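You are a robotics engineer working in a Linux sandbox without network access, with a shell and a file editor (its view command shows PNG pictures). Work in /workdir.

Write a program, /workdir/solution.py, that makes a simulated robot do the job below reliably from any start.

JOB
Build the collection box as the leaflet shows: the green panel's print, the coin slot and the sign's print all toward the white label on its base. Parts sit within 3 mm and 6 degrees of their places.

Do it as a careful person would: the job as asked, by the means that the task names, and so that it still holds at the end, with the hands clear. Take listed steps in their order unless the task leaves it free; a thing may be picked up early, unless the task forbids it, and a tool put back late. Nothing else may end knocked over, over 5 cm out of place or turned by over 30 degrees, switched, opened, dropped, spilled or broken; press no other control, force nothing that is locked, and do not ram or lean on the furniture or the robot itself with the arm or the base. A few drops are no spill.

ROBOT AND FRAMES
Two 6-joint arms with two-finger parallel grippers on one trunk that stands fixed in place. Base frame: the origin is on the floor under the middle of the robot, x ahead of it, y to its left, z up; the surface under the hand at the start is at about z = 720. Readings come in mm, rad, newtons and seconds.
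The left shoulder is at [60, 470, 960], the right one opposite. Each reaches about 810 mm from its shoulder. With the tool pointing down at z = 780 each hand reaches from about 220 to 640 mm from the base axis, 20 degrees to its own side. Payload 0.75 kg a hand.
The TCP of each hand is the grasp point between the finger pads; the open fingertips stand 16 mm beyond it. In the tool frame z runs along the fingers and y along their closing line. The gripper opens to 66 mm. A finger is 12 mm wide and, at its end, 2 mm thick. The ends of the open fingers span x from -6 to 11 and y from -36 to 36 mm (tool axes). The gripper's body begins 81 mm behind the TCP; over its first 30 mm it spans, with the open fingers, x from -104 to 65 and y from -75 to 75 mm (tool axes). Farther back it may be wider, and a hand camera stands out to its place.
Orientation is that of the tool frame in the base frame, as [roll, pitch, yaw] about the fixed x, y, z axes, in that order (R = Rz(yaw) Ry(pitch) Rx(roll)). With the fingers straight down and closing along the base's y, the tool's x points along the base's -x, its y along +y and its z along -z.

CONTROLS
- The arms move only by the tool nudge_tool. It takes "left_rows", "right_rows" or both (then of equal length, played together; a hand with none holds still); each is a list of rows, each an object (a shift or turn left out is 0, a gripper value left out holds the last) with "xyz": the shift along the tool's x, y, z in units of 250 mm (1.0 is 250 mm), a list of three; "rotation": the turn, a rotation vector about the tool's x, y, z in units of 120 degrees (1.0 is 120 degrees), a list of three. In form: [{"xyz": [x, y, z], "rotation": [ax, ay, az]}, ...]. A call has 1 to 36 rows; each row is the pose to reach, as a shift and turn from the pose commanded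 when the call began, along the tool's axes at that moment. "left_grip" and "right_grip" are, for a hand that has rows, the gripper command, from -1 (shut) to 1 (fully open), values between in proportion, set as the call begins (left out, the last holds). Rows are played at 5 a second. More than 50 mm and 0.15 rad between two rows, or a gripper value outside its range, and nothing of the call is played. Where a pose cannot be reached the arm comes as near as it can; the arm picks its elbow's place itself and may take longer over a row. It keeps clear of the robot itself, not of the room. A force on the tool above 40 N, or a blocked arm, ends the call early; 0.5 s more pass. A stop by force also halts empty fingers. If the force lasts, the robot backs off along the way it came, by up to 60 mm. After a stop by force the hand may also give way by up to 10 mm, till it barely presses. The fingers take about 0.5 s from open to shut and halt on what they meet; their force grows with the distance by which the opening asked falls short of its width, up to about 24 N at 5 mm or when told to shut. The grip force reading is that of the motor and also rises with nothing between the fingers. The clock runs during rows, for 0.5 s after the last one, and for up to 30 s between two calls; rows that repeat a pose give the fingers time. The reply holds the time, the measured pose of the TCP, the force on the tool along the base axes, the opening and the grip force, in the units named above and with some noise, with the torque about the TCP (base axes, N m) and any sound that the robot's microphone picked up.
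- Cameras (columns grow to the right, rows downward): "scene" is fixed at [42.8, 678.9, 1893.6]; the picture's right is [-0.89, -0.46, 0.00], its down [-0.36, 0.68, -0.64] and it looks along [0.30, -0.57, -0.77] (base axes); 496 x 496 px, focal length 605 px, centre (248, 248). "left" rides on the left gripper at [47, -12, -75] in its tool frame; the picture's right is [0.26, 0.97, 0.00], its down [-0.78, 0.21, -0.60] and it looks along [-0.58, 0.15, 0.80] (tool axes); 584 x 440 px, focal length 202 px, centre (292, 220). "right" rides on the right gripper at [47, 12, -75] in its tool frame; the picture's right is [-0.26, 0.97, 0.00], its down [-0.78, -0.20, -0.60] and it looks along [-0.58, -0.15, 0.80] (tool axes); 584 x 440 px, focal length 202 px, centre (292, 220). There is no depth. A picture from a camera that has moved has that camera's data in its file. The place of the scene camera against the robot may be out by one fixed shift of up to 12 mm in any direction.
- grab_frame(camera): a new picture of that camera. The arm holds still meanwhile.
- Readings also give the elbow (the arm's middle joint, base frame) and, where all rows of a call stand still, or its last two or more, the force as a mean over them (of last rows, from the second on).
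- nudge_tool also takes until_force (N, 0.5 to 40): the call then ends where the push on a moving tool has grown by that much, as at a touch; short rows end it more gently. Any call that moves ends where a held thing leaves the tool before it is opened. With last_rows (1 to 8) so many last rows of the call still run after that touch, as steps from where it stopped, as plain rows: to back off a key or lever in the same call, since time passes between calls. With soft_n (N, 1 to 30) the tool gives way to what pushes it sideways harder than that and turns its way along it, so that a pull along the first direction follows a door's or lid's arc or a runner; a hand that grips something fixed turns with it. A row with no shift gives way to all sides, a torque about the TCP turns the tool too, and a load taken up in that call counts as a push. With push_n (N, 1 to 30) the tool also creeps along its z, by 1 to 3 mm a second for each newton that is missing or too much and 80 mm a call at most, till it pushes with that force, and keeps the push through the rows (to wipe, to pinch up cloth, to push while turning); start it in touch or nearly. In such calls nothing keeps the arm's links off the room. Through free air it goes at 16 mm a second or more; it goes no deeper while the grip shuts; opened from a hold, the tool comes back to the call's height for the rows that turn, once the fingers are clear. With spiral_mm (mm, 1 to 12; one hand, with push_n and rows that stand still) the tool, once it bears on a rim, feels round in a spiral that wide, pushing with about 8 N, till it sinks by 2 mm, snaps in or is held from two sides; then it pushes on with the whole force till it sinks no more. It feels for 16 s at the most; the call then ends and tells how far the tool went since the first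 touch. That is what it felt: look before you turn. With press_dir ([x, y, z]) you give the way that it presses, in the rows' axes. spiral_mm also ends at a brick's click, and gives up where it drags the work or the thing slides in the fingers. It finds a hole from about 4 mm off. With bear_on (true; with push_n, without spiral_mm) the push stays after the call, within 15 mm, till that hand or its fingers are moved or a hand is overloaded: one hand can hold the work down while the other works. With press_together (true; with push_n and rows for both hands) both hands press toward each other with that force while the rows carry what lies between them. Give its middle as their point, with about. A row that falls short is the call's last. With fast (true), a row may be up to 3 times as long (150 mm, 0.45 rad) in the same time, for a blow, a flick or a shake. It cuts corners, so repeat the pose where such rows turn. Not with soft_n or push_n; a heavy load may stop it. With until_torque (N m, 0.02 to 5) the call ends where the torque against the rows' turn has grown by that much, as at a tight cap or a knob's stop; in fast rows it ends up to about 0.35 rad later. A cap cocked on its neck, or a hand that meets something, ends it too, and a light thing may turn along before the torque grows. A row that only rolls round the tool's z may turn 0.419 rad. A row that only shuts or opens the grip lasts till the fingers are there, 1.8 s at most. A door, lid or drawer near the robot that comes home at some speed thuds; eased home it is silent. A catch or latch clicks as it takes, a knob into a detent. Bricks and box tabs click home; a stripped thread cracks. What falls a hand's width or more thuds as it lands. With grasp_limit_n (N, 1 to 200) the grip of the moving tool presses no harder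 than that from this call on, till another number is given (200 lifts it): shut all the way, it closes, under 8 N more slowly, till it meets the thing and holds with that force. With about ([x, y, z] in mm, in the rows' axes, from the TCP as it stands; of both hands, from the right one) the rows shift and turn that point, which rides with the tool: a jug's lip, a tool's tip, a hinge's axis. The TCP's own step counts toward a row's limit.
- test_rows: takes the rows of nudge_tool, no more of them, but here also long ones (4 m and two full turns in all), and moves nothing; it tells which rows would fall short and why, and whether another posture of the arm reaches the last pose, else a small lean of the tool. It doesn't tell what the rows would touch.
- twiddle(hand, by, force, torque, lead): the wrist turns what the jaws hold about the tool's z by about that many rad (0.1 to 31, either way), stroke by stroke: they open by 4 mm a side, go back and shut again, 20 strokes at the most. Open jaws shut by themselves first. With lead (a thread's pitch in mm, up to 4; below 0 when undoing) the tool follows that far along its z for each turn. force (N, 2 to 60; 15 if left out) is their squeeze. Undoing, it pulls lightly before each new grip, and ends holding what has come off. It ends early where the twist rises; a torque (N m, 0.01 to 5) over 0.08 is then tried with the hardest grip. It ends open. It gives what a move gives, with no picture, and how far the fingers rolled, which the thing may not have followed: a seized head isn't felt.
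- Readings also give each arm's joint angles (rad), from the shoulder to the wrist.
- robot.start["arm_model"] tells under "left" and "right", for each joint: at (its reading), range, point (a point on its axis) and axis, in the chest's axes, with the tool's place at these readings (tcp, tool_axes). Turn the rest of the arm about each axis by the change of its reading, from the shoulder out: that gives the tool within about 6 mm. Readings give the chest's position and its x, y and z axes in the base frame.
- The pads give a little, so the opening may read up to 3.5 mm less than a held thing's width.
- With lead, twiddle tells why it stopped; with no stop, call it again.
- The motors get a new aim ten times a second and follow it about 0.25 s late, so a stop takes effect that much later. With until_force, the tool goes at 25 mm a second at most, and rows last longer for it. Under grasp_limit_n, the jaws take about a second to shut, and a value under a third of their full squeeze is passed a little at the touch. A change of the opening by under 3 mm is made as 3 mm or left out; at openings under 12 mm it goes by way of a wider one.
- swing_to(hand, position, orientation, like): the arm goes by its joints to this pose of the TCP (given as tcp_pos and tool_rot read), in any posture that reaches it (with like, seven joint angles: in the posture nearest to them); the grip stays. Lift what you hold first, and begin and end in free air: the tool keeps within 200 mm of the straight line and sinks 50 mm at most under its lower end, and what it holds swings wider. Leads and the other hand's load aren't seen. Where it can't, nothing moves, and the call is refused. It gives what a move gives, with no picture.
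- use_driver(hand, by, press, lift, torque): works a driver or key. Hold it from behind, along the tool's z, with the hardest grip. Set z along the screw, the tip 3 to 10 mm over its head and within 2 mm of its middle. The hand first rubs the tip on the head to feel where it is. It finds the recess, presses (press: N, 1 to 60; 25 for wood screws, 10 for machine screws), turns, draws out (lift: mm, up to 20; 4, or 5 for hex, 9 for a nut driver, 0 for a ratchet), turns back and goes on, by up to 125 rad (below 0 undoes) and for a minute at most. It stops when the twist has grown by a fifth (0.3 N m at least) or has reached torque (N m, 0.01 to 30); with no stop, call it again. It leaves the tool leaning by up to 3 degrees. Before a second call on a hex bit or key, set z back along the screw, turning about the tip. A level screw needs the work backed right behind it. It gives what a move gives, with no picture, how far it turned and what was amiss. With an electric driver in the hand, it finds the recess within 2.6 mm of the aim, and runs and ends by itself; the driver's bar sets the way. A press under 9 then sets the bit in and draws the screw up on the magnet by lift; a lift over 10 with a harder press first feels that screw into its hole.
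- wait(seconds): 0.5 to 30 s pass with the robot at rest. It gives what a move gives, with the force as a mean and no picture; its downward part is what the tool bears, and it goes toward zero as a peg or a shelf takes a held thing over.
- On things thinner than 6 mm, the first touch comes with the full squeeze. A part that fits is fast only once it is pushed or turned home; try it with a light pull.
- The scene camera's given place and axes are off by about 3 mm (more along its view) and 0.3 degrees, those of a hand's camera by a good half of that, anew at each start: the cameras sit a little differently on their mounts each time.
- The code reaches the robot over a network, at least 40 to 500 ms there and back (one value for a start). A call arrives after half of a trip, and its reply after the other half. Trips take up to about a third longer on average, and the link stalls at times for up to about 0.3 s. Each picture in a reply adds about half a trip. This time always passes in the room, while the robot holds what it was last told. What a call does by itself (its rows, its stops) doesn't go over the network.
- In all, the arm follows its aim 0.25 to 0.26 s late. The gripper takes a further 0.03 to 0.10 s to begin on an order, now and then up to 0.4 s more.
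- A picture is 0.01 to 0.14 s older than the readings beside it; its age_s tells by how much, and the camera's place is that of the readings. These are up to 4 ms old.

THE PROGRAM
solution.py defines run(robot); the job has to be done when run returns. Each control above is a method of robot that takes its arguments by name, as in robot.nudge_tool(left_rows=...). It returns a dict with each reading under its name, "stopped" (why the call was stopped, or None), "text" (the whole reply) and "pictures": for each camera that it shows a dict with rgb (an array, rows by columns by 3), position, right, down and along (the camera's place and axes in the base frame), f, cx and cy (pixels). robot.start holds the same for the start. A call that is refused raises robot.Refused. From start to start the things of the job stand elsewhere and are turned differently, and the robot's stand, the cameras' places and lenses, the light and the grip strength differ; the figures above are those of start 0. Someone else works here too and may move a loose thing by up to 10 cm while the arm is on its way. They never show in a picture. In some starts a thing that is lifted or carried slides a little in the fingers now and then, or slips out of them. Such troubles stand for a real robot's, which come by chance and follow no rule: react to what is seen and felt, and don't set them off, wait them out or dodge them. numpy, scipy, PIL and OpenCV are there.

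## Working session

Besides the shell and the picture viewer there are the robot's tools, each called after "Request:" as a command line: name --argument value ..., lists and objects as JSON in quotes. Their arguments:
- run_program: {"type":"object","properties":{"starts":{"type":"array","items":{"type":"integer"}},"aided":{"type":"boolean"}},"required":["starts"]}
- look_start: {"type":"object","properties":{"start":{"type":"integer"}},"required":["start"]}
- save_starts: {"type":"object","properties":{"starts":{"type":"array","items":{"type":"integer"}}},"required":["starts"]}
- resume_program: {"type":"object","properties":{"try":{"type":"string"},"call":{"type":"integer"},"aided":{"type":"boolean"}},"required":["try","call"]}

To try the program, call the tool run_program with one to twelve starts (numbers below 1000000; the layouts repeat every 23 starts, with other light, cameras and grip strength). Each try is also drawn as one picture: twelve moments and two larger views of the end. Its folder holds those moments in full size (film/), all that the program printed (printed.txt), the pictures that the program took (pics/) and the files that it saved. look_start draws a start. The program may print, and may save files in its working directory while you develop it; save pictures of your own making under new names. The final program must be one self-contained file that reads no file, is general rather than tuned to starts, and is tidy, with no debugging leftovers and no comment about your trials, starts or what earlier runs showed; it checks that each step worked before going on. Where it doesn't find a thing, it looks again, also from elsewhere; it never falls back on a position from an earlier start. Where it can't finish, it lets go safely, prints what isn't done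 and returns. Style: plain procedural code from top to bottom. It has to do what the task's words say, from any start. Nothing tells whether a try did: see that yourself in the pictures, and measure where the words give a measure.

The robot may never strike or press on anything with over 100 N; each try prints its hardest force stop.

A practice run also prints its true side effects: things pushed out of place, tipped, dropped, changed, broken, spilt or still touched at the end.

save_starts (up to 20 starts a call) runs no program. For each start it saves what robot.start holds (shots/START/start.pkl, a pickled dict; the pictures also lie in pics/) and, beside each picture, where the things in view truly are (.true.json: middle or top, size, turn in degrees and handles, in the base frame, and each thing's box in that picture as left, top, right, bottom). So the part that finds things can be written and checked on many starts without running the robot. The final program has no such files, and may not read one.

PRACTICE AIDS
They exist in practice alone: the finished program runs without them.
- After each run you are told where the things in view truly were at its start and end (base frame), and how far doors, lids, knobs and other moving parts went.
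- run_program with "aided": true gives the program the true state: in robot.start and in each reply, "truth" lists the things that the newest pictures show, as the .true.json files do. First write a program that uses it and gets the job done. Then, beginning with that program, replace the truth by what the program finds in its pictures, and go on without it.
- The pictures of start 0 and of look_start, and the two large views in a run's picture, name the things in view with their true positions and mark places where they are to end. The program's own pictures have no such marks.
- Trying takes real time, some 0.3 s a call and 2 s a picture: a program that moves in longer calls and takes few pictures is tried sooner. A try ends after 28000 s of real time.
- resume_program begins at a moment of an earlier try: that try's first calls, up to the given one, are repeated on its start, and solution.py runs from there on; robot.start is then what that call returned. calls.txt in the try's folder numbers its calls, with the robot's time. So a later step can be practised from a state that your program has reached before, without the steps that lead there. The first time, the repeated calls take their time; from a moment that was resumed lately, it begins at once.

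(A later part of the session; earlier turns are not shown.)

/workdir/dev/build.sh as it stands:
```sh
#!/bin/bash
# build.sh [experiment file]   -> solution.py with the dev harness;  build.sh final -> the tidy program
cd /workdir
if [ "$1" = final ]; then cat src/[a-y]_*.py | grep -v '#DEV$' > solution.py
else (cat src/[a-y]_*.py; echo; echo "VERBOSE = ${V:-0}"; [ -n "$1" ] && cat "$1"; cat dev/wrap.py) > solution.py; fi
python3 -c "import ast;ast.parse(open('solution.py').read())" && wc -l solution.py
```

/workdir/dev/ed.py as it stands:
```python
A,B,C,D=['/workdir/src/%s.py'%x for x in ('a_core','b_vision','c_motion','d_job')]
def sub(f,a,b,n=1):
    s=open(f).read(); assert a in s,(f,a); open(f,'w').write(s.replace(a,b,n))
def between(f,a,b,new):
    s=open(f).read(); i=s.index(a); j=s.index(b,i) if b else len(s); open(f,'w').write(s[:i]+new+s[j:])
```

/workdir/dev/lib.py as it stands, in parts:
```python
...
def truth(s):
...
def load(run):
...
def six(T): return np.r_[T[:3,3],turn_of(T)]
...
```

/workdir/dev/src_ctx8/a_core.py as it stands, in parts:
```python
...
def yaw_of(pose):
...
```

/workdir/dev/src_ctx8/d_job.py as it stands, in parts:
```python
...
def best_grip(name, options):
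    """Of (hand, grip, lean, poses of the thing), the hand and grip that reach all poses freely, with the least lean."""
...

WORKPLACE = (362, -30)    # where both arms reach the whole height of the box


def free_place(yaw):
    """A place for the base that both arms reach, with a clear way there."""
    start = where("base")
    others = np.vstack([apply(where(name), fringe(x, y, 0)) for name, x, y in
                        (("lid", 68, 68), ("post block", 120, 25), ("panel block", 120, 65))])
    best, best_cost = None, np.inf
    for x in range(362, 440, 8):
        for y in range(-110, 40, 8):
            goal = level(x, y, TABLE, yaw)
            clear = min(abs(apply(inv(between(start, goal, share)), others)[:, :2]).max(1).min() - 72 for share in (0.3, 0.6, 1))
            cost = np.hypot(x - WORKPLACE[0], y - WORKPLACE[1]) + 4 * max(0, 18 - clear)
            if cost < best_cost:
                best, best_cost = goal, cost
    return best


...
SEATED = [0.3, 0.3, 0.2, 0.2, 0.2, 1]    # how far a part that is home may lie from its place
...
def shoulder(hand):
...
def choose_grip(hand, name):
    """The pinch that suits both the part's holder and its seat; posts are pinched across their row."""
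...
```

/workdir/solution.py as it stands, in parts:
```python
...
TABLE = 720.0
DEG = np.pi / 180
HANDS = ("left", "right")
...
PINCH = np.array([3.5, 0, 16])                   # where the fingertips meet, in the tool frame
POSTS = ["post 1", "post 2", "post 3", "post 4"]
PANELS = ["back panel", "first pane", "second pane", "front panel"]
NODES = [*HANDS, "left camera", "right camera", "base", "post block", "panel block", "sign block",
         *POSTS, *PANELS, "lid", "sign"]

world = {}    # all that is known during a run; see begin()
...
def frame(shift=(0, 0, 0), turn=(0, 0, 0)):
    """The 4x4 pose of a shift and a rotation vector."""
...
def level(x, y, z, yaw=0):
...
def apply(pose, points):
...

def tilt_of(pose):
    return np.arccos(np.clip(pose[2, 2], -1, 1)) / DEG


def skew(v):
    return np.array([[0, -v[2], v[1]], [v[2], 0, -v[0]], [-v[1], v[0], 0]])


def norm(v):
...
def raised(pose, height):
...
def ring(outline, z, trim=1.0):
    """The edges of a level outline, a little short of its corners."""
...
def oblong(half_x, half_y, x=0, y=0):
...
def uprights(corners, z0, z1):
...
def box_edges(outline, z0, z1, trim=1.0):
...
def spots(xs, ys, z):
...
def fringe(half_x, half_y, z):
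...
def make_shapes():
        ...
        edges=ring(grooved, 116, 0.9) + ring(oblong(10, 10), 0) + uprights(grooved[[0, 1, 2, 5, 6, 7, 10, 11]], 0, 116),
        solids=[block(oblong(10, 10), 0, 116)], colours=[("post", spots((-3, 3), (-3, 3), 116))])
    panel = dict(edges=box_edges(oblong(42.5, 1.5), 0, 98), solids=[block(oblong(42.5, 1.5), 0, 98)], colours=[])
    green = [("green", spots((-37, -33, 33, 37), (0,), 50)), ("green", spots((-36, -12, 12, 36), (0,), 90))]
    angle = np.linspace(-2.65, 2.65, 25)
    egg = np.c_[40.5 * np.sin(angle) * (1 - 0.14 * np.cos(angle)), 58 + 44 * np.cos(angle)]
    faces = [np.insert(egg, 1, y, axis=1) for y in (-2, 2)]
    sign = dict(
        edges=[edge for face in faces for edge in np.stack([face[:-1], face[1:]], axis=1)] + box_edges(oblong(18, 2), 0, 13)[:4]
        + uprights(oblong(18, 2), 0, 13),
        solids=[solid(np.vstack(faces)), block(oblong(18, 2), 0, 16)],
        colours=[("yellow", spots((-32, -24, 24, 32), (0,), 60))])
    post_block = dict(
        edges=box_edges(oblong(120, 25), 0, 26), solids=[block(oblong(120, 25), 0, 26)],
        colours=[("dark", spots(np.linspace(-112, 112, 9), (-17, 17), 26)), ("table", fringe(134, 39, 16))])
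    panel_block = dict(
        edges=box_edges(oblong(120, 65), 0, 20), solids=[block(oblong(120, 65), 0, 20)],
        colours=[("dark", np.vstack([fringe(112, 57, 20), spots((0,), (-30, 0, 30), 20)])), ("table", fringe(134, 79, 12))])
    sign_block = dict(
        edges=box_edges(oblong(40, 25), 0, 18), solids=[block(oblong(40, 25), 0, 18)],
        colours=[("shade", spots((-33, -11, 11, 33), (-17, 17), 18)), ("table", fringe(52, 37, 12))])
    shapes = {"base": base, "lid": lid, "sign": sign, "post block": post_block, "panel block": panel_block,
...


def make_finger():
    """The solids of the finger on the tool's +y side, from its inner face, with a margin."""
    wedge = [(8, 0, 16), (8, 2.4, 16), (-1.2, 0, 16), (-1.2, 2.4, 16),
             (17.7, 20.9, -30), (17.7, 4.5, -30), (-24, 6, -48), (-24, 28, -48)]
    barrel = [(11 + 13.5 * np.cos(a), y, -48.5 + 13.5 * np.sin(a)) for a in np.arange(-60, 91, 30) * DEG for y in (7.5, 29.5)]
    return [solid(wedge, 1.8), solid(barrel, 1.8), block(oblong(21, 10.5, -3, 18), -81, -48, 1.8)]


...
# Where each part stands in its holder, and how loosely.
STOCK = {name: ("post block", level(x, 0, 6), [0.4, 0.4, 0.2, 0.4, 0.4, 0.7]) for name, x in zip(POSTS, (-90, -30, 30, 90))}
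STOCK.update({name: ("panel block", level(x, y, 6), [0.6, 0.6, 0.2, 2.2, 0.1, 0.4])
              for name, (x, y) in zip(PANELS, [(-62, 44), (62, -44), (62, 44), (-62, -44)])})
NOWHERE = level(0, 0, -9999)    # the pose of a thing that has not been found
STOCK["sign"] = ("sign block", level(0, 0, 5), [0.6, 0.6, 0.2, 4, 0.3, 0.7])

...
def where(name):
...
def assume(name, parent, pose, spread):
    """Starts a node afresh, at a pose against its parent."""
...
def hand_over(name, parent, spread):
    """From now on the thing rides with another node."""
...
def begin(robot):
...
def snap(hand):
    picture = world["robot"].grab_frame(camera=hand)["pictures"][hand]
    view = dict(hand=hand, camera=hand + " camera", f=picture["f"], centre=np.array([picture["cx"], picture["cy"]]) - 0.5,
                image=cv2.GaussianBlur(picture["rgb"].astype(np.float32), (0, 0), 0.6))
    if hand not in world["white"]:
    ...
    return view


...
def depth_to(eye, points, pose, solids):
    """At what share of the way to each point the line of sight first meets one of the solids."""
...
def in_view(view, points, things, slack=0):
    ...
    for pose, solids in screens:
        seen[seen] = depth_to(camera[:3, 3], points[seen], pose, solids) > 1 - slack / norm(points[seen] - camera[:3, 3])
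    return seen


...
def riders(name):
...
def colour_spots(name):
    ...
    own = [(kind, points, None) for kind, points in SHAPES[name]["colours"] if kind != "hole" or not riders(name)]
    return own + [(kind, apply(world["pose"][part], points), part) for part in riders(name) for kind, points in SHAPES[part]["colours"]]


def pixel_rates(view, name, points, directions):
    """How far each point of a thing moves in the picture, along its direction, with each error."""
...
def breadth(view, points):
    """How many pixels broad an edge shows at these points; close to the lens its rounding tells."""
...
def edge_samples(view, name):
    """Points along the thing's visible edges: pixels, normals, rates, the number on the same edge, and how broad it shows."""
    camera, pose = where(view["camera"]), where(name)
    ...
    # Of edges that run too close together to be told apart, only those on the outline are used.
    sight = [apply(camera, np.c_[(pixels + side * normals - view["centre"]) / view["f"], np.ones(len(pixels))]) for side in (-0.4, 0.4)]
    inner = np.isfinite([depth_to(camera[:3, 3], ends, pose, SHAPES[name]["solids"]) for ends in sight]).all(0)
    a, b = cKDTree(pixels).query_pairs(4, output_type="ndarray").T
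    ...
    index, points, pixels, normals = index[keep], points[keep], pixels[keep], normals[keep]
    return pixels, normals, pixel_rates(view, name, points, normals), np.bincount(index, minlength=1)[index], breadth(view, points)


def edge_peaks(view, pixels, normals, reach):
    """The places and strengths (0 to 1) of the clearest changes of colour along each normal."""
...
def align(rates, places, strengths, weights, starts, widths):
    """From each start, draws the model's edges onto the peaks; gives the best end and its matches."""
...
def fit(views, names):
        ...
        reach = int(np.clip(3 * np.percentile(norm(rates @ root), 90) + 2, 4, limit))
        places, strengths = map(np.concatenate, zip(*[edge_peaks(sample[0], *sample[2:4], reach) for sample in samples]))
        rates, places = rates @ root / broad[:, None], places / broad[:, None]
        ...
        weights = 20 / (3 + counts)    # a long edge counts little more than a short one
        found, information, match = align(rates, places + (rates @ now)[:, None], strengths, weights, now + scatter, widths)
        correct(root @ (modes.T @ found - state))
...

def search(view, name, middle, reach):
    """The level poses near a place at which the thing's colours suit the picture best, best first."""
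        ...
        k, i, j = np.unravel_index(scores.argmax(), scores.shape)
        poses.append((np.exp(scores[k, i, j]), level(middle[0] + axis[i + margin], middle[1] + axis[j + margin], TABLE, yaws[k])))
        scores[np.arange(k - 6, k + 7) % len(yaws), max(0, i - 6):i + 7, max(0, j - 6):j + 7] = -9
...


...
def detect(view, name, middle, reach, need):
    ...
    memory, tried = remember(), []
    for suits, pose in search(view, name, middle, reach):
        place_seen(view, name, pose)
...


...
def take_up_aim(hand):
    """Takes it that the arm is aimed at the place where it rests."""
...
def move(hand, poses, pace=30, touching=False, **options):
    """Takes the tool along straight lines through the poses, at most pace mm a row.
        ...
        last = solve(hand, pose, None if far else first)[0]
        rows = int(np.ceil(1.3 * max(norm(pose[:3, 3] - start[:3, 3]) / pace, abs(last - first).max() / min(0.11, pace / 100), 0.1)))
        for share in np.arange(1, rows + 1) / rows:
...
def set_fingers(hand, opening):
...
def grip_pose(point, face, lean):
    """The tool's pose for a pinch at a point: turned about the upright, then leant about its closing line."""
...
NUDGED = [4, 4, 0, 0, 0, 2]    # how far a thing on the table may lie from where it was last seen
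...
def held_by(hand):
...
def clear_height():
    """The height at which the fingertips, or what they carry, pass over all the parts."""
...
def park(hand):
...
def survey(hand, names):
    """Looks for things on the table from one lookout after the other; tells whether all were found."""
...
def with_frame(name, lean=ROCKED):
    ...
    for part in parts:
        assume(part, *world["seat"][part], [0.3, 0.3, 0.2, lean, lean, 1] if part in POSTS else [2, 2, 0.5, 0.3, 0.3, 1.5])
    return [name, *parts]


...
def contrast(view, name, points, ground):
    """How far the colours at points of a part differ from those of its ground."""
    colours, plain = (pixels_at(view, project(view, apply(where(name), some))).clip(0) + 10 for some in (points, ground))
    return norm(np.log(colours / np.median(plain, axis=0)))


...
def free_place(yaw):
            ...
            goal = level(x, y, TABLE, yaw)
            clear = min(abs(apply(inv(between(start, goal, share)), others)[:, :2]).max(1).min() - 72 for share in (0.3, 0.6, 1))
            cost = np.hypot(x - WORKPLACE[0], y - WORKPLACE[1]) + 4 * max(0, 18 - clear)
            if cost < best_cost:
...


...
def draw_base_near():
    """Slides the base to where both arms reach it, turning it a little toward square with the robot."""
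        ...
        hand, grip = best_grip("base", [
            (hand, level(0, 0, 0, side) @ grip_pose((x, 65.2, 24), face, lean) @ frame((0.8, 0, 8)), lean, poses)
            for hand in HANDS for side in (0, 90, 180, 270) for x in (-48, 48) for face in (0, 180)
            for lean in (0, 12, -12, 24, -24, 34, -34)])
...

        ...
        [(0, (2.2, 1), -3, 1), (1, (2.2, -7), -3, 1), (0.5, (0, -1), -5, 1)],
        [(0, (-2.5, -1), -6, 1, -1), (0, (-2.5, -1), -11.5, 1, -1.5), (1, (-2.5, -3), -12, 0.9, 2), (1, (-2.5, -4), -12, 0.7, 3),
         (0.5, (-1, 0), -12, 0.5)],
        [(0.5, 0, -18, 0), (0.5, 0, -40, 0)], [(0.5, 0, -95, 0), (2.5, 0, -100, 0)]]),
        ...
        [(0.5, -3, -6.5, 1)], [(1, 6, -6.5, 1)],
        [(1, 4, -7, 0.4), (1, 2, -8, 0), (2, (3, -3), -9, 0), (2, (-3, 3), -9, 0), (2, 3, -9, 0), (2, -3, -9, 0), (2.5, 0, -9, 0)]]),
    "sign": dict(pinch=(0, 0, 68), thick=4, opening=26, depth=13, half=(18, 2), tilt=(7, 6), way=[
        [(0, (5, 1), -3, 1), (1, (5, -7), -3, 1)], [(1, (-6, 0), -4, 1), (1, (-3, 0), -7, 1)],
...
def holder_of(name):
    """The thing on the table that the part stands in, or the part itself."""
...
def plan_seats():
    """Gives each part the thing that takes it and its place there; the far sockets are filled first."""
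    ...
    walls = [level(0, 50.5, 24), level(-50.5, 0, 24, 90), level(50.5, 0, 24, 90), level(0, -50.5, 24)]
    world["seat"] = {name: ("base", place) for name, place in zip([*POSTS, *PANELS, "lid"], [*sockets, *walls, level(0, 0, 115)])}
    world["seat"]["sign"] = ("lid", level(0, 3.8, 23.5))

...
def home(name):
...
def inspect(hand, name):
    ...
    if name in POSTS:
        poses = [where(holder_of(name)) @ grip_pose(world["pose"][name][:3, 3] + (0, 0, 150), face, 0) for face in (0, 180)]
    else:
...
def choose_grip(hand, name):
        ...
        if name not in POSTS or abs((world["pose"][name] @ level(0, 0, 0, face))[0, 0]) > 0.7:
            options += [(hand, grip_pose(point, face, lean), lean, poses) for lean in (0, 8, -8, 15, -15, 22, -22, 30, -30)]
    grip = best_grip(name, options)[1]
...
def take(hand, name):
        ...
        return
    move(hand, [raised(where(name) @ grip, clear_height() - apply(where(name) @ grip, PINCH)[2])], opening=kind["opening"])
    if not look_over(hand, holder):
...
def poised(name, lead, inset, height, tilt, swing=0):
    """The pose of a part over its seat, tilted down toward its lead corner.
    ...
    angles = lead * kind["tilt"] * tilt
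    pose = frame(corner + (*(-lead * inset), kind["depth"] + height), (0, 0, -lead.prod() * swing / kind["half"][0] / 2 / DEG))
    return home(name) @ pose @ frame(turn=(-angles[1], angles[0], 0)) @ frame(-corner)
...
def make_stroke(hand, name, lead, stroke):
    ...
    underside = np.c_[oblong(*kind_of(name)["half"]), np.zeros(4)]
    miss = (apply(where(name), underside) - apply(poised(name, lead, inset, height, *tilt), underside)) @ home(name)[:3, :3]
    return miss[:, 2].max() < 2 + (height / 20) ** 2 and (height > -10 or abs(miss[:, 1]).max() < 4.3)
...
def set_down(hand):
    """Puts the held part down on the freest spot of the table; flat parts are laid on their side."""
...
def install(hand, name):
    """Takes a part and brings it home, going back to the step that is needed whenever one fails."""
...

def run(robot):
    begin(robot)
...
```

```bash
cd /workdir/dev && python3 - <<'E'
from ed import *
between(A,"def tilt_of","def skew","")
sub(A,'''        edges=[edge for face in faces for edge in np.stack([face[:-1], face[1:]], axis=1)] + box_edges(oblong(18, 2), 0, 13)[:4]
        + uprights(oblong(18, 2), 0, 13),''','''        edges=[edge for face in faces for edge in np.stack([face[:-1], face[1:]], axis=1)]
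        + ring(oblong(18, 2), 0) + uprights(oblong(18, 2), 0, 13),''')
sub(A,'''spots((0,), (-30, 0, 30), 20)])), ("table", fringe(134, 79, 12))])''','''spots((0,), (-30, 0, 30), 20)])),
                 ("table", fringe(134, 79, 12))])''')
sub(A,'''-48.5 + 13.5 * np.sin(a)) for a in''','''-48.5 + 13.5 * np.sin(a))
              for a in''')
sub(A,'''[0.4, 0.4, 0.2, 0.4, 0.4, 0.7]) for name, x in''','''[0.4, 0.4, 0.2, 0.4, 0.4, 0.7])
         for name, x in''')
sub(A,'''NOWHERE = level(0, 0, -9999)    # the pose of a thing that has not been found\n''','')
sub(A,'''with a margin

# Where each''','''with a margin
NOWHERE = level(0, 0, -9999)                       # the pose of a thing that has not been found

# Where each''')
sub(B,'''f=picture["f"], centre=np''','''f=picture["f"],
                centre=np''')
sub(B,'''        seen[seen] = depth_to(camera[:3, 3], points[seen], pose, solids) > 1 - slack / norm(points[seen] - camera[:3, 3])''',
'''        depth = depth_to(camera[:3, 3], points[seen], pose, solids)
        seen[seen] = depth > 1 - slack / norm(points[seen] - camera[:3, 3])''')
sub(B,'''points), part) for part in riders(name)''','''points), part)
                  for part in riders(name)''')
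sub(B,'''"""Points along the thing's visible edges: pixels, normals, rates, the number on the same edge, and how broad it shows."""''',
'''"""Points along the thing's visible edges: pixels, normals, rates, the number on the same edge, and breadths."""''')
sub(B,'''np.ones(len(pixels))]) for side in (-0.4, 0.4)]''','''np.ones(len(pixels))])
             for side in (-0.4, 0.4)]''')
sub(B,'''    return pixels, normals, pixel_rates(view, name, points, normals), np.bincount(index, minlength=1)[index], breadth(view, points)''',
'''    counts = np.bincount(index, minlength=1)[index]
    return pixels, normals, pixel_rates(view, name, points, normals), counts, breadth(view, points)''')
sub(B,'''        places, strengths = map(np.concatenate, zip(*[edge_peaks(sample[0], *sample[2:4], reach) for sample in samples]))''',
'''        peaks = [edge_peaks(view, pixels, normals, reach) for view, _, pixels, normals, *_ in samples]
        places, strengths = map(np.concatenate, zip(*peaks))''')
sub(B,'''        found, information, match = align(rates, places + (rates @ now)[:, None], strengths, weights, now + scatter, widths)''',
'''        places = places + (rates @ now)[:, None]
        found, information, match = align(rates, places, strengths, weights, now + scatter, widths)''')
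sub(B,'''        poses.append((np.exp(scores[k, i, j]), level(middle[0] + axis[i + margin], middle[1] + axis[j + margin], TABLE, yaws[k])))''',
'''        poses.append(level(middle[0] + axis[i + margin], middle[1] + axis[j + margin], TABLE, yaws[k]))''')
sub(B,"for suits, pose in search(","for pose in search(")
sub(C,'''        rows = int(np.ceil(1.3 * max(norm(pose[:3, 3] - start[:3, 3]) / pace, abs(last - first).max() / min(0.11, pace / 100), 0.1)))''',
'''        length = max(norm(pose[:3, 3] - start[:3, 3]) / pace, abs(last - first).max() / min(0.11, pace / 100), 0.1)
        rows = int(np.ceil(1.3 * length))''')
sub(D,'''        assume(part, *world["seat"][part], [0.3, 0.3, 0.2, lean, lean, 1] if part in POSTS else [2, 2, 0.5, 0.3, 0.3, 1.5])''',
'''        spread = [0.3, 0.3, 0.2, lean, lean, 1] if part in POSTS else [2, 2, 0.5, 0.3, 0.3, 1.5]
        assume(part, *world["seat"][part], spread)''')
sub(D,'''.clip(0) + 10 for some in (points, ground))''','''.clip(0) + 10
                      for some in (points, ground))''')
sub(D,'''.max(1).min() - 72 for share in (0.3, 0.6, 1))''','''.max(1).min() - 72
                        for share in (0.3, 0.6, 1))''')
sub(D,'''(1, (-2.5, -3), -12, 0.9, 2), (1, (-2.5, -4), -12, 0.7, 3),
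         (0.5''','''(1, (-2.5, -3), -12, 0.9, 2),
         (1, (-2.5, -4), -12, 0.7, 3), (0.5''')
sub(D,'''(2, (-3, 3), -9, 0), (2, 3, -9, 0)''','''(2, (-3, 3), -9, 0),
         (2, 3, -9, 0)''')
sub(D,'''    world["seat"] = {name: ("base", place) for name, place in zip([*POSTS, *PANELS, "lid"], [*sockets, *walls, level(0, 0, 115)])}
    world["seat"]["sign"] = ("lid", level(0, 3.8, 23.5))''','''    world["seat"] = {name: ("base", place) for name, place in zip(POSTS + PANELS, sockets + walls)}
    world["seat"].update(lid=("base", level(0, 0, 115)), sign=("lid", level(0, 3.8, 23.5)))''')
sub(D,'''        poses = [where(holder_of(name)) @ grip_pose(world["pose"][name][:3, 3] + (0, 0, 150), face, 0) for face in (0, 180)]''',
'''        above = world["pose"][name][:3, 3] + (0, 0, 150)
        poses = [where(holder_of(name)) @ grip_pose(above, face, 0) for face in (0, 180)]''')
sub(D,'''lean, poses) for lean in (0, 8, -8,''','''lean, poses)
                        for lean in (0, 8, -8,''')
sub(D,'''    move(hand, [raised(where(name) @ grip, clear_height() - apply(where(name) @ grip, PINCH)[2])], opening=kind["opening"])''',
'''    height = clear_height() - apply(where(name) @ grip, PINCH)[2]
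    move(hand, [raised(where(name) @ grip, height)], opening=kind["opening"])''')
sub(D,'''    pose = frame(corner + (*(-lead * inset), kind["depth"] + height), (0, 0, -lead.prod() * swing / kind["half"][0] / 2 / DEG))''',
'''    yaw = -lead.prod() * swing / kind["half"][0] / 2 / DEG
    pose = frame(corner + (*(-lead * inset), kind["depth"] + height), (0, 0, yaw))''')
sub(D,'''    miss = (apply(where(name), underside) - apply(poised(name, lead, inset, height, *tilt), underside)) @ home(name)[:3, :3]''',
'''    wanted = apply(poised(name, lead, inset, height, *tilt), underside)
    miss = (apply(where(name), underside) - wanted) @ home(name)[:3, :3]''')
between(D,"def run(robot):",None,'''def build():
    """Finds the things, draws the base near, and puts the parts in, in the leaflet's order."""
    found = survey("left", ["base", "lid", "sign block"]) and survey("right", ["post block", "panel block"])
    if not found or not draw_base_near():
        return
    plan_seats()
    for name in PARTS:
        if name == "lid":
            park("left")    # the hands change roles
        if not install("left" if name in ("lid", "sign") else "right", name):
            return
        world["done"].append(name)


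def clear_hands():
    for hand in HANDS:
        if held_by(hand) in PARTS:
            set_down(hand)
        elif held_by(hand):
            hand_over(held_by(hand), None, NUDGED)
            set_fingers(hand, 28)
        park(hand)


def run(robot):
    begin(robot)
    for stage in (build, clear_hands):
        try:
            stage()
        except robot.Refused as reason:
            print("The robot refused a move:", reason)
            for hand in HANDS:
                take_up_aim(hand)
    if world["missing"]:
        print("Not found: " + ", ".join(world["missing"]))
    left = PARTS[len(world["done"]):]
    print("Not done: " + ", ".join(left) if left else "The collection box is built.")
''')
sub(A,'''NODES = [*HANDS, "left camera", "right camera", "base", "post block", "panel block", "sign block",
         *POSTS, *PANELS, "lid", "sign"]''','''PARTS = [*POSTS, *PANELS, "lid", "sign"]    # in the leaflet's order
NODES = [*HANDS, "left camera", "right camera", "base", "post block", "panel block", "sign block", *PARTS]''')
sub(D,"puts the parts in, in the leaflet's order.","puts the parts in one after the other.")
E
cd .. && dev/build.sh final && awk 'length>120' solution.py | wc -l; grep -n "tilt_of" dev/*.py | head -3; sed -n '/^def let_go/,$p' solution.py
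```

```text
1302 solution.py
0
dev/t20.py:14:    o='%2d %s %s '%(s,six(goal)[[0,1,5]].round(),hand and '%s %.2f/%d'%(hand[0],min(room(hand,p@grip) for p in poses),180-tilt_of(grip)))
dev/t20.py:19:        o+=' NONE' if g is None else ' %.2f/%d'%(min(room(h,p@g) for p in ps),round(180-tilt_of(g)))
dev/t30.py:18:        print(b['call'],name,'est',es.round(1),'est-true',(es-tr).round(1),'tilt %.0f/%d'%(tilt_of(where(name)),p['tilt']),'yaw %.0f'%((yaw_of(where(name))-yaw_of(where('base'))-p['yaw']+base[0]['yaw']+45)%90-45),'foot %.1f/%d'%(corners_of([name])[:,2].min(),p['foot_top_z'][0]))
def let_go(hand, name):
    """Opens the fingers; a part that is not over its seat has slipped, and is looked for where it came from."""
    place = where(name)
    if norm(place[:2, 3] - home(name)[:2, 3]) < 25:
        hand_over(name, world["seat"][name][0], SEATED)
        set_fingers(hand, gap(hand) + 3.5)    # it comes to rest between the fingers
    else:
        world["fallen"].append(name)
        assume(name, *STOCK.get(name, (None, level(*place[:2, 3], TABLE, yaw_of(place)), NUDGED)))
    draw_back(hand, name)


def set_down(hand):
    """Puts the held part down on the freest spot of the table; flat parts are laid on their side."""
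    name = held_by(hand)
    others = corners_of([other for other in known_things() if other != name])
    places = spots(range(400, 520, 20), range(-220, 140, 20) if hand == "right" else range(0, 380, 20), TABLE + 2)
    place = max(places, key=lambda place: norm(others[:, :2] - place[:2]).min())
    pose = level(*place, yaw_of(where(name)))
    if kind_of(name)["thick"] < 10:
        pose = pose @ frame(turn=(-50 * np.sign(apply(inv(pose), shoulder(hand))[1]), 0, 0))
    tool = holding_at(name, pose)
    rise(hand)
    move(hand, [raised(tool, clear_height() - TABLE)])
    move(hand, [raised(tool, TABLE + 18 - apply(tool, PINCH)[2])], 6, until_force=12)
    hand_over(name, None, NUDGED)
    move(hand, [where(hand)], opening=66)


def install(hand, name):
    """Takes a part and brings it home, going back to the step that is needed whenever one fails."""
    for attempt in range(21):
        if world["missing"]:
            break
        rise(hand)
        if not stand_by(other_hand(hand), attempt // 3 % 3 * 18):
            continue
        if not held_by(hand):
            take(hand, name)
        elif holds(hand, name) and insert(hand, name) or not holds(hand, name):
            let_go(hand, name)
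            if holder_of(name) == "base" and is_home(hand, name):
                return True
    return False


def build():
    """Finds the things, draws the base near, and puts the parts in one after the other."""
    found = survey("left", ["base", "lid", "sign block"]) and survey("right", ["post block", "panel block"])
    if not found or not draw_base_near():
        return
    plan_seats()
    for name in PARTS:
        if name == "lid":
            park("left")    # the hands change roles
        if not install("left" if name in ("lid", "sign") else "right", name):
            return
        world["done"].append(name)


def clear_hands():
    for hand in HANDS:
        if held_by(hand) in PARTS:
            set_down(hand)
        elif held_by(hand):
            hand_over(held_by(hand), None, NUDGED)
            set_fingers(hand, 28)
        park(hand)


def run(robot):
    begin(robot)
    for stage in (build, clear_hands):
        try:
            stage()
        except robot.Refused as reason:
            print("The robot refused a move:", reason)
            for hand in HANDS:
                take_up_aim(hand)
    if world["missing"]:
        print("Not found: " + ", ".join(world["missing"]))
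    left = PARTS[len(world["done"]):]
    print("Not done: " + ", ".join(left) if left else "The collection box is built.")
```

```bash
cd /workdir/dev && cat t20.py lib.py; ls ../shots | tr '\n' ' '; ls ../shots/0 ../shots/0/pics
```

```text
# offline: planning over all layouts (drag grip, goal, grips for each part)
from lib import *
def note(*a): pass
LOG,M,end=load('015'); import sys
for s in range(23):
    world.clear(); world.update({k:(v.copy() if hasattr(v,'copy') else v) for k,v in LOG[0]['before'].items()})
    T=truth(s)
    for n,t in (('base','collection box base'),('lid','slotted lid'),('sign block','egg-shaped sign'),('post block','post block'),('panel block','panel block')):
        world['pose'][n]=level(*T[t]['centre'][:2],720,T[t]['yaw'])
    for p,y in zip(POSTS,(180,270,180,90)): world['pose'][p]=world['pose'][p]@level(0,0,0,y)
    yaw=yaw_of(where('base')); yaw+=np.clip((45-yaw)%90-45,-22,22); start,goal=where('base'),free_place(yaw)
    poses=(raised(start,50),start,between(start,goal,.5),goal)
    hand,grip=best_grip('base',[(hand,level(0,0,0,side)@grip_pose((x,65.2,24),face,lean)@frame((0.8,0,8)),lean,poses) for hand in HANDS for side in (0,90,180,270) for x in (-48,48) for face in (0,180) for lean in (0,12,-12,24,-24,34,-34)])
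    o='%2d %s %s '%(s,six(goal)[[0,1,5]].round(),hand and '%s %.2f/%d'%(hand[0],min(room(hand,p@grip) for p in poses),180-tilt_of(grip)))
    world['pose']['base']=frame((-5,-15,0))@goal; plan_seats()
    for n in [*POSTS,*PANELS,'lid','sign']:
        h='left' if n in('lid','sign') else 'right'; g=choose_grip(h,n)
        ps=[where(n),home(n),raised(home(n),max(60,kind_of(n)['depth']+25)),raised(where(n),clear_height()-where(n)[2,3])]
        o+=' NONE' if g is None else ' %.2f/%d'%(min(room(h,p@g) for p in ps),round(180-tilt_of(g)))
        assume(n,*world['seat'][n],SEATED)
    print(o)
# loads the sources as one module, for offline work
import glob, pickle, json, time
exec(''.join(open(f).read() for f in sorted(glob.glob('/workdir/src/[a-y]_*.py'))))
np.set_printoptions(precision=2,suppress=True,linewidth=200)
TN={'base':'collection box base','lid':'slotted lid','sign':'egg-shaped sign','sign block':'egg-shaped sign'}
def truth(s):
    t={}
    for f in glob.glob(f'/workdir/shots/{s%23}/pics/*.true.json'):
        for x in json.load(open(f))['things']: t.setdefault(x['name'],x)
    return t
def overlay(view,names=None,sc=2):
    im=cv2.resize((255*(view['image'][...,::-1].clip(0,255)/255)**.8).astype(np.uint8),None,fx=sc,fy=sc,interpolation=cv2.INTER_CUBIC)
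    for n in names or known_things():
        if n not in world['pose']: continue
        px,nr,_,_,br=edge_samples(view,n)
        if not len(px): continue
        pl,st=edge_peaks(view,px,nr,4); m=(st*np.exp(-.5*(pl/br[:,None]/.8)**2)).max(1)
        for u,k in zip(px,m): cv2.circle(im,tuple(int(a*16) for a in (u+.5)*sc-.5),12,(0,255,0) if k>.25 else (0,0,255),-1,cv2.LINE_AA,4)
    return im
class Fake:
    def grab_frame(s,camera): return {'pictures':{camera:s.pic}}
def load(run):
    run=glob.glob(f'/workdir/runs/{run}*')[0] if '/' not in run else run
    LOG,MOVES,end=pickle.load(open(run+'/log.pkl','rb'))
    fs=[f for f in sorted(glob.glob(run+'/pics/*.png'),key=lambda f:int(f.split('/')[-1].split('_')[0])) if 'scene' not in f]
    for e,f in zip(LOG,fs[len(fs)-len(LOG):]): e['file']=f
    return LOG,MOVES,end
def at(e,when='before'):
    world.clear(); world.update({k:(v.copy() if hasattr(v,'copy') else v) for k,v in e[when].items()}); world['reply']=e['before']['reply']; world['cov']=world['cov'].astype(float)
    if when=='after': world['offset']=dict(world['offset'])
    r=world['robot']=Fake(); r.pic=dict(e['pic'],rgb=cv2.imread(e['file'])[...,::-1]); return snap(e['hand'])
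def six(T): return np.r_[T[:3,3],turn_of(T)]
def sheet(ims,cols,f='m.png'):
    h=max(i.shape[0] for i in ims); w=max(i.shape[1] for i in ims); ims=[cv2.copyMakeBorder(i,0,h-i.shape[0],0,w-i.shape[1],0) for i in ims]
    ims+=[ims[0]*0]*(-len(ims)%cols); cv2.imwrite(f,np.vstack([np.hstack(ims[i:i+cols]) for i in range(0,len(ims),cols)]))
def note(*a): pass
0 1 10 11 12 13 14 15 16 17 18 19 2 20 21 22 3 4 5 6 7 8 9 ../shots/0:
pics
start.pkl

../shots/0/pics:
000_left.json
000_left.png
000_left.true.json
000_right.json
000_right.png
000_right.true.json
000_scene.json
000_scene.png
000_scene.true.json
```

```bash
cd /workdir/dev && echo "def tilt_of(pose): return np.arccos(np.clip(pose[2, 2], -1, 1)) / DEG" >> lib.py && cat > t55.py <<'E'
# offline: planning over jittered layouts
from lib import *
import sys
LOG,M,end=load('035_start301'); rng=np.random.default_rng(int(sys.argv[1]))
HALF={'base':(72,72),'lid':(68,68),'sign block':(41,25),'post block':(120,25),'panel block':(120,65)}
def rect(n,m=4): P=world['pose'][n]; return (tuple(P[:2,3]),(2*HALF[n][0]+2*m,2*HALF[n][1]+2*m),yaw_of(P))
t0=time.time(); N=0
while time.time()-t0<420:
    s=rng.integers(23)
    world.clear(); world.update({k:(v.copy() if hasattr(v,'copy') else v) for k,v in LOG[0]['before'].items()})
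    T=truth(s)
    for n,t,a in (('base','collection box base',40),('lid','slotted lid',40),('sign block','egg-shaped sign',40),('post block','post block',30),('panel block','panel block',14)):
        world['pose'][n]=level(*(T[t]['centre'][:2]+rng.uniform(-1,1,2)*(15 if n=='panel block' else 30)),720,-90+rng.uniform(-a,a))
    ns=list(HALF)
    if any(cv2.rotatedRectangleIntersection(rect(a),rect(b))[0] for i,a in enumerate(ns) for b in ns[:i]): continue
    N+=1; desc={n:six(world['pose'][n])[[0,1,5]].round() for n in ns}
    for p,y in zip(POSTS,(180,270,180,90)): world['pose'][p]=world['pose'][p]@level(0,0,0,y)
    yaw=yaw_of(where('base')); yaw+=np.clip((45-yaw)%90-45,-22,22); start,goal=where('base'),free_place(yaw)
    poses=(raised(start,50),start,between(start,goal,.5),goal)
    hand,grip=best_grip('base',[(hand,level(0,0,0,side)@grip_pose((x,65.2,24),face,lean)@frame((0.8,0,8)),lean,poses) for hand in HANDS for side in (0,90,180,270) for x in (-48,48) for face in (0,180) for lean in (0,12,-12,24,-24,34,-34)])
    if hand is None: print(s,'no drag',desc['base']); continue
    world['pose']['base']=frame((-5,-15,0))@goal; plan_seats()
    for n in PARTS:
        h='left' if n in('lid','sign') else 'right'; g=choose_grip(h,n)
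        if g is None: print(s,'NONE',n,desc[holder_of(n)],'base',six(goal)[[0,1,5]].round(),flush=True)
        assume(n,*world['seat'][n],SEATED)
print('N',N)
E
export OMP_NUM_THREADS=1; (python3 t55.py 1 > o1.txt &  python3 t55.py 2 > o2.txt; wait); cat o1.txt o2.txt | head -50
```

```text
14 NONE sign [469. 335. -77.] base [ 362. -110. -105.]
16 NONE lid [434. 121. -65.] base [ 402.  -86. -108.]
16 NONE sign [495. 279. -57.] base [ 402.  -86. -108.]
N 232
9 NONE lid [422.  95. -57.] base [ 434. -102.  -90.]
9 NONE sign [ 418.  288. -112.] base [ 434. -102.  -90.]
4 NONE lid [ 596.  170. -112.] base [362. -30. -90.]
22 NONE lid [ 582.  171. -125.] base [ 362.  -30. -104.]
N 240
```

```bash
cd /workdir/dev && python3 - <<'E'
from ed import *
sub(D,'''            cost = np.hypot(x - WORKPLACE[0], y - WORKPLACE[1]) + 4 * max(0, 18 - clear)
            if cost < best_cost:''','''            cost = np.hypot(x - WORKPLACE[0], y - WORKPLACE[1]) + 4 * max(0, 18 - clear)
            if cost < best_cost and all(norm((x, y) - shoulder(hand)[:2]) < FARTHEST for hand in HANDS):''')
sub(D,'''WORKPLACE = (362, -30)    # where both arms reach the whole height of the box
''','''WORKPLACE = (362, -30)    # where both arms reach the whole height of the box best
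FARTHEST = 628            # how far from a shoulder they still do
''')
E
export OMP_NUM_THREADS=1; python3 t20.py | cut -c1-150; sed -i 's/t0<420/t0<300/' t55.py; (python3 t55.py 1 > o1.txt &  python3 t55.py 2 > o2.txt; wait); cat o1.txt o2.txt | head -50
```

```text
N 164
4 NONE lid [ 596.  170. -112.] base [362. -30. -90.]
N 169Traceback (most recent call last):
  File "/workdir/dev/t20.py", line 4, in <module>
    LOG,M,end=load('015'); import sys
              ~~~~^^^^^^^
  File "/workdir/dev/lib.py", line 24, in load
    LOG,MOVES,end=pickle.load(open(run+'/log.pkl','rb'))
                              ~~~~^^^^^^^^^^^^^^^^^^^^^
FileNotFoundError: [Errno 2] No such file or directory: '/workdir/runs/015_start0/log.pkl'
```

```bash
cd /workdir/dev && export OMP_NUM_THREADS=1; sed -i "s/load('015')/load('035_start301')/" t20.py; cat > t56.py <<'E'
import lib
from lib import *
LOG,M,end=load('035_start301')
for s in range(23):
    world.clear(); world.update({k:(v.copy() if hasattr(v,'copy') else v) for k,v in LOG[0]['before'].items()})
    T=truth(s)
    for n,t in (('base','collection box base'),('lid','slotted lid'),('sign block','egg-shaped sign'),('post block','post block'),('panel block','panel block')):
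        world['pose'][n]=level(*T[t]['centre'][:2],720,T[t]['yaw'])
    yaw=yaw_of(where('base')); yaw+=np.clip((45-yaw)%90-45,-22,22)
    g=[]
    for lib.FARTHEST in (628,9999): g.append(free_place(yaw)[:2,3])
    print(s,g[0],'' if (g[0]==g[1]).all() else g[1],end='; ')
print(shoulder('left'),shoulder('right'))
E
python3 t56.py; cd ..; dev/build.sh final; cp solution.py dev/final_a.py
```

```text
0 [362. -54.] ; 1 [362. -62.] ; 2 [362. -30.] ; 3 [362. -46.] ; 4 [362. -30.] ; 5 [362. -30.] ; 6 [362. -30.] ; 7 [362. -30.] ; 8 [362. -30.] ; 9 [370. -54.] ; 10 [362. -30.] ; 11 [362. -46.] ; 12 [362. -30.] ; 13 [362. -30.] ; 14 [362. -30.] ; 15 [362. -30.] ; 16 [370. -70.] ; 17 [362. -30.] ; 18 [362. -30.] ; 19 [362. -30.] ; 20 [362. -30.] ; 21 [362. -30.] ; 22 [362. -30.] ; [ 60.  469.9 960. ] [  60.  -470.1  960. ]
1303 solution.py
```

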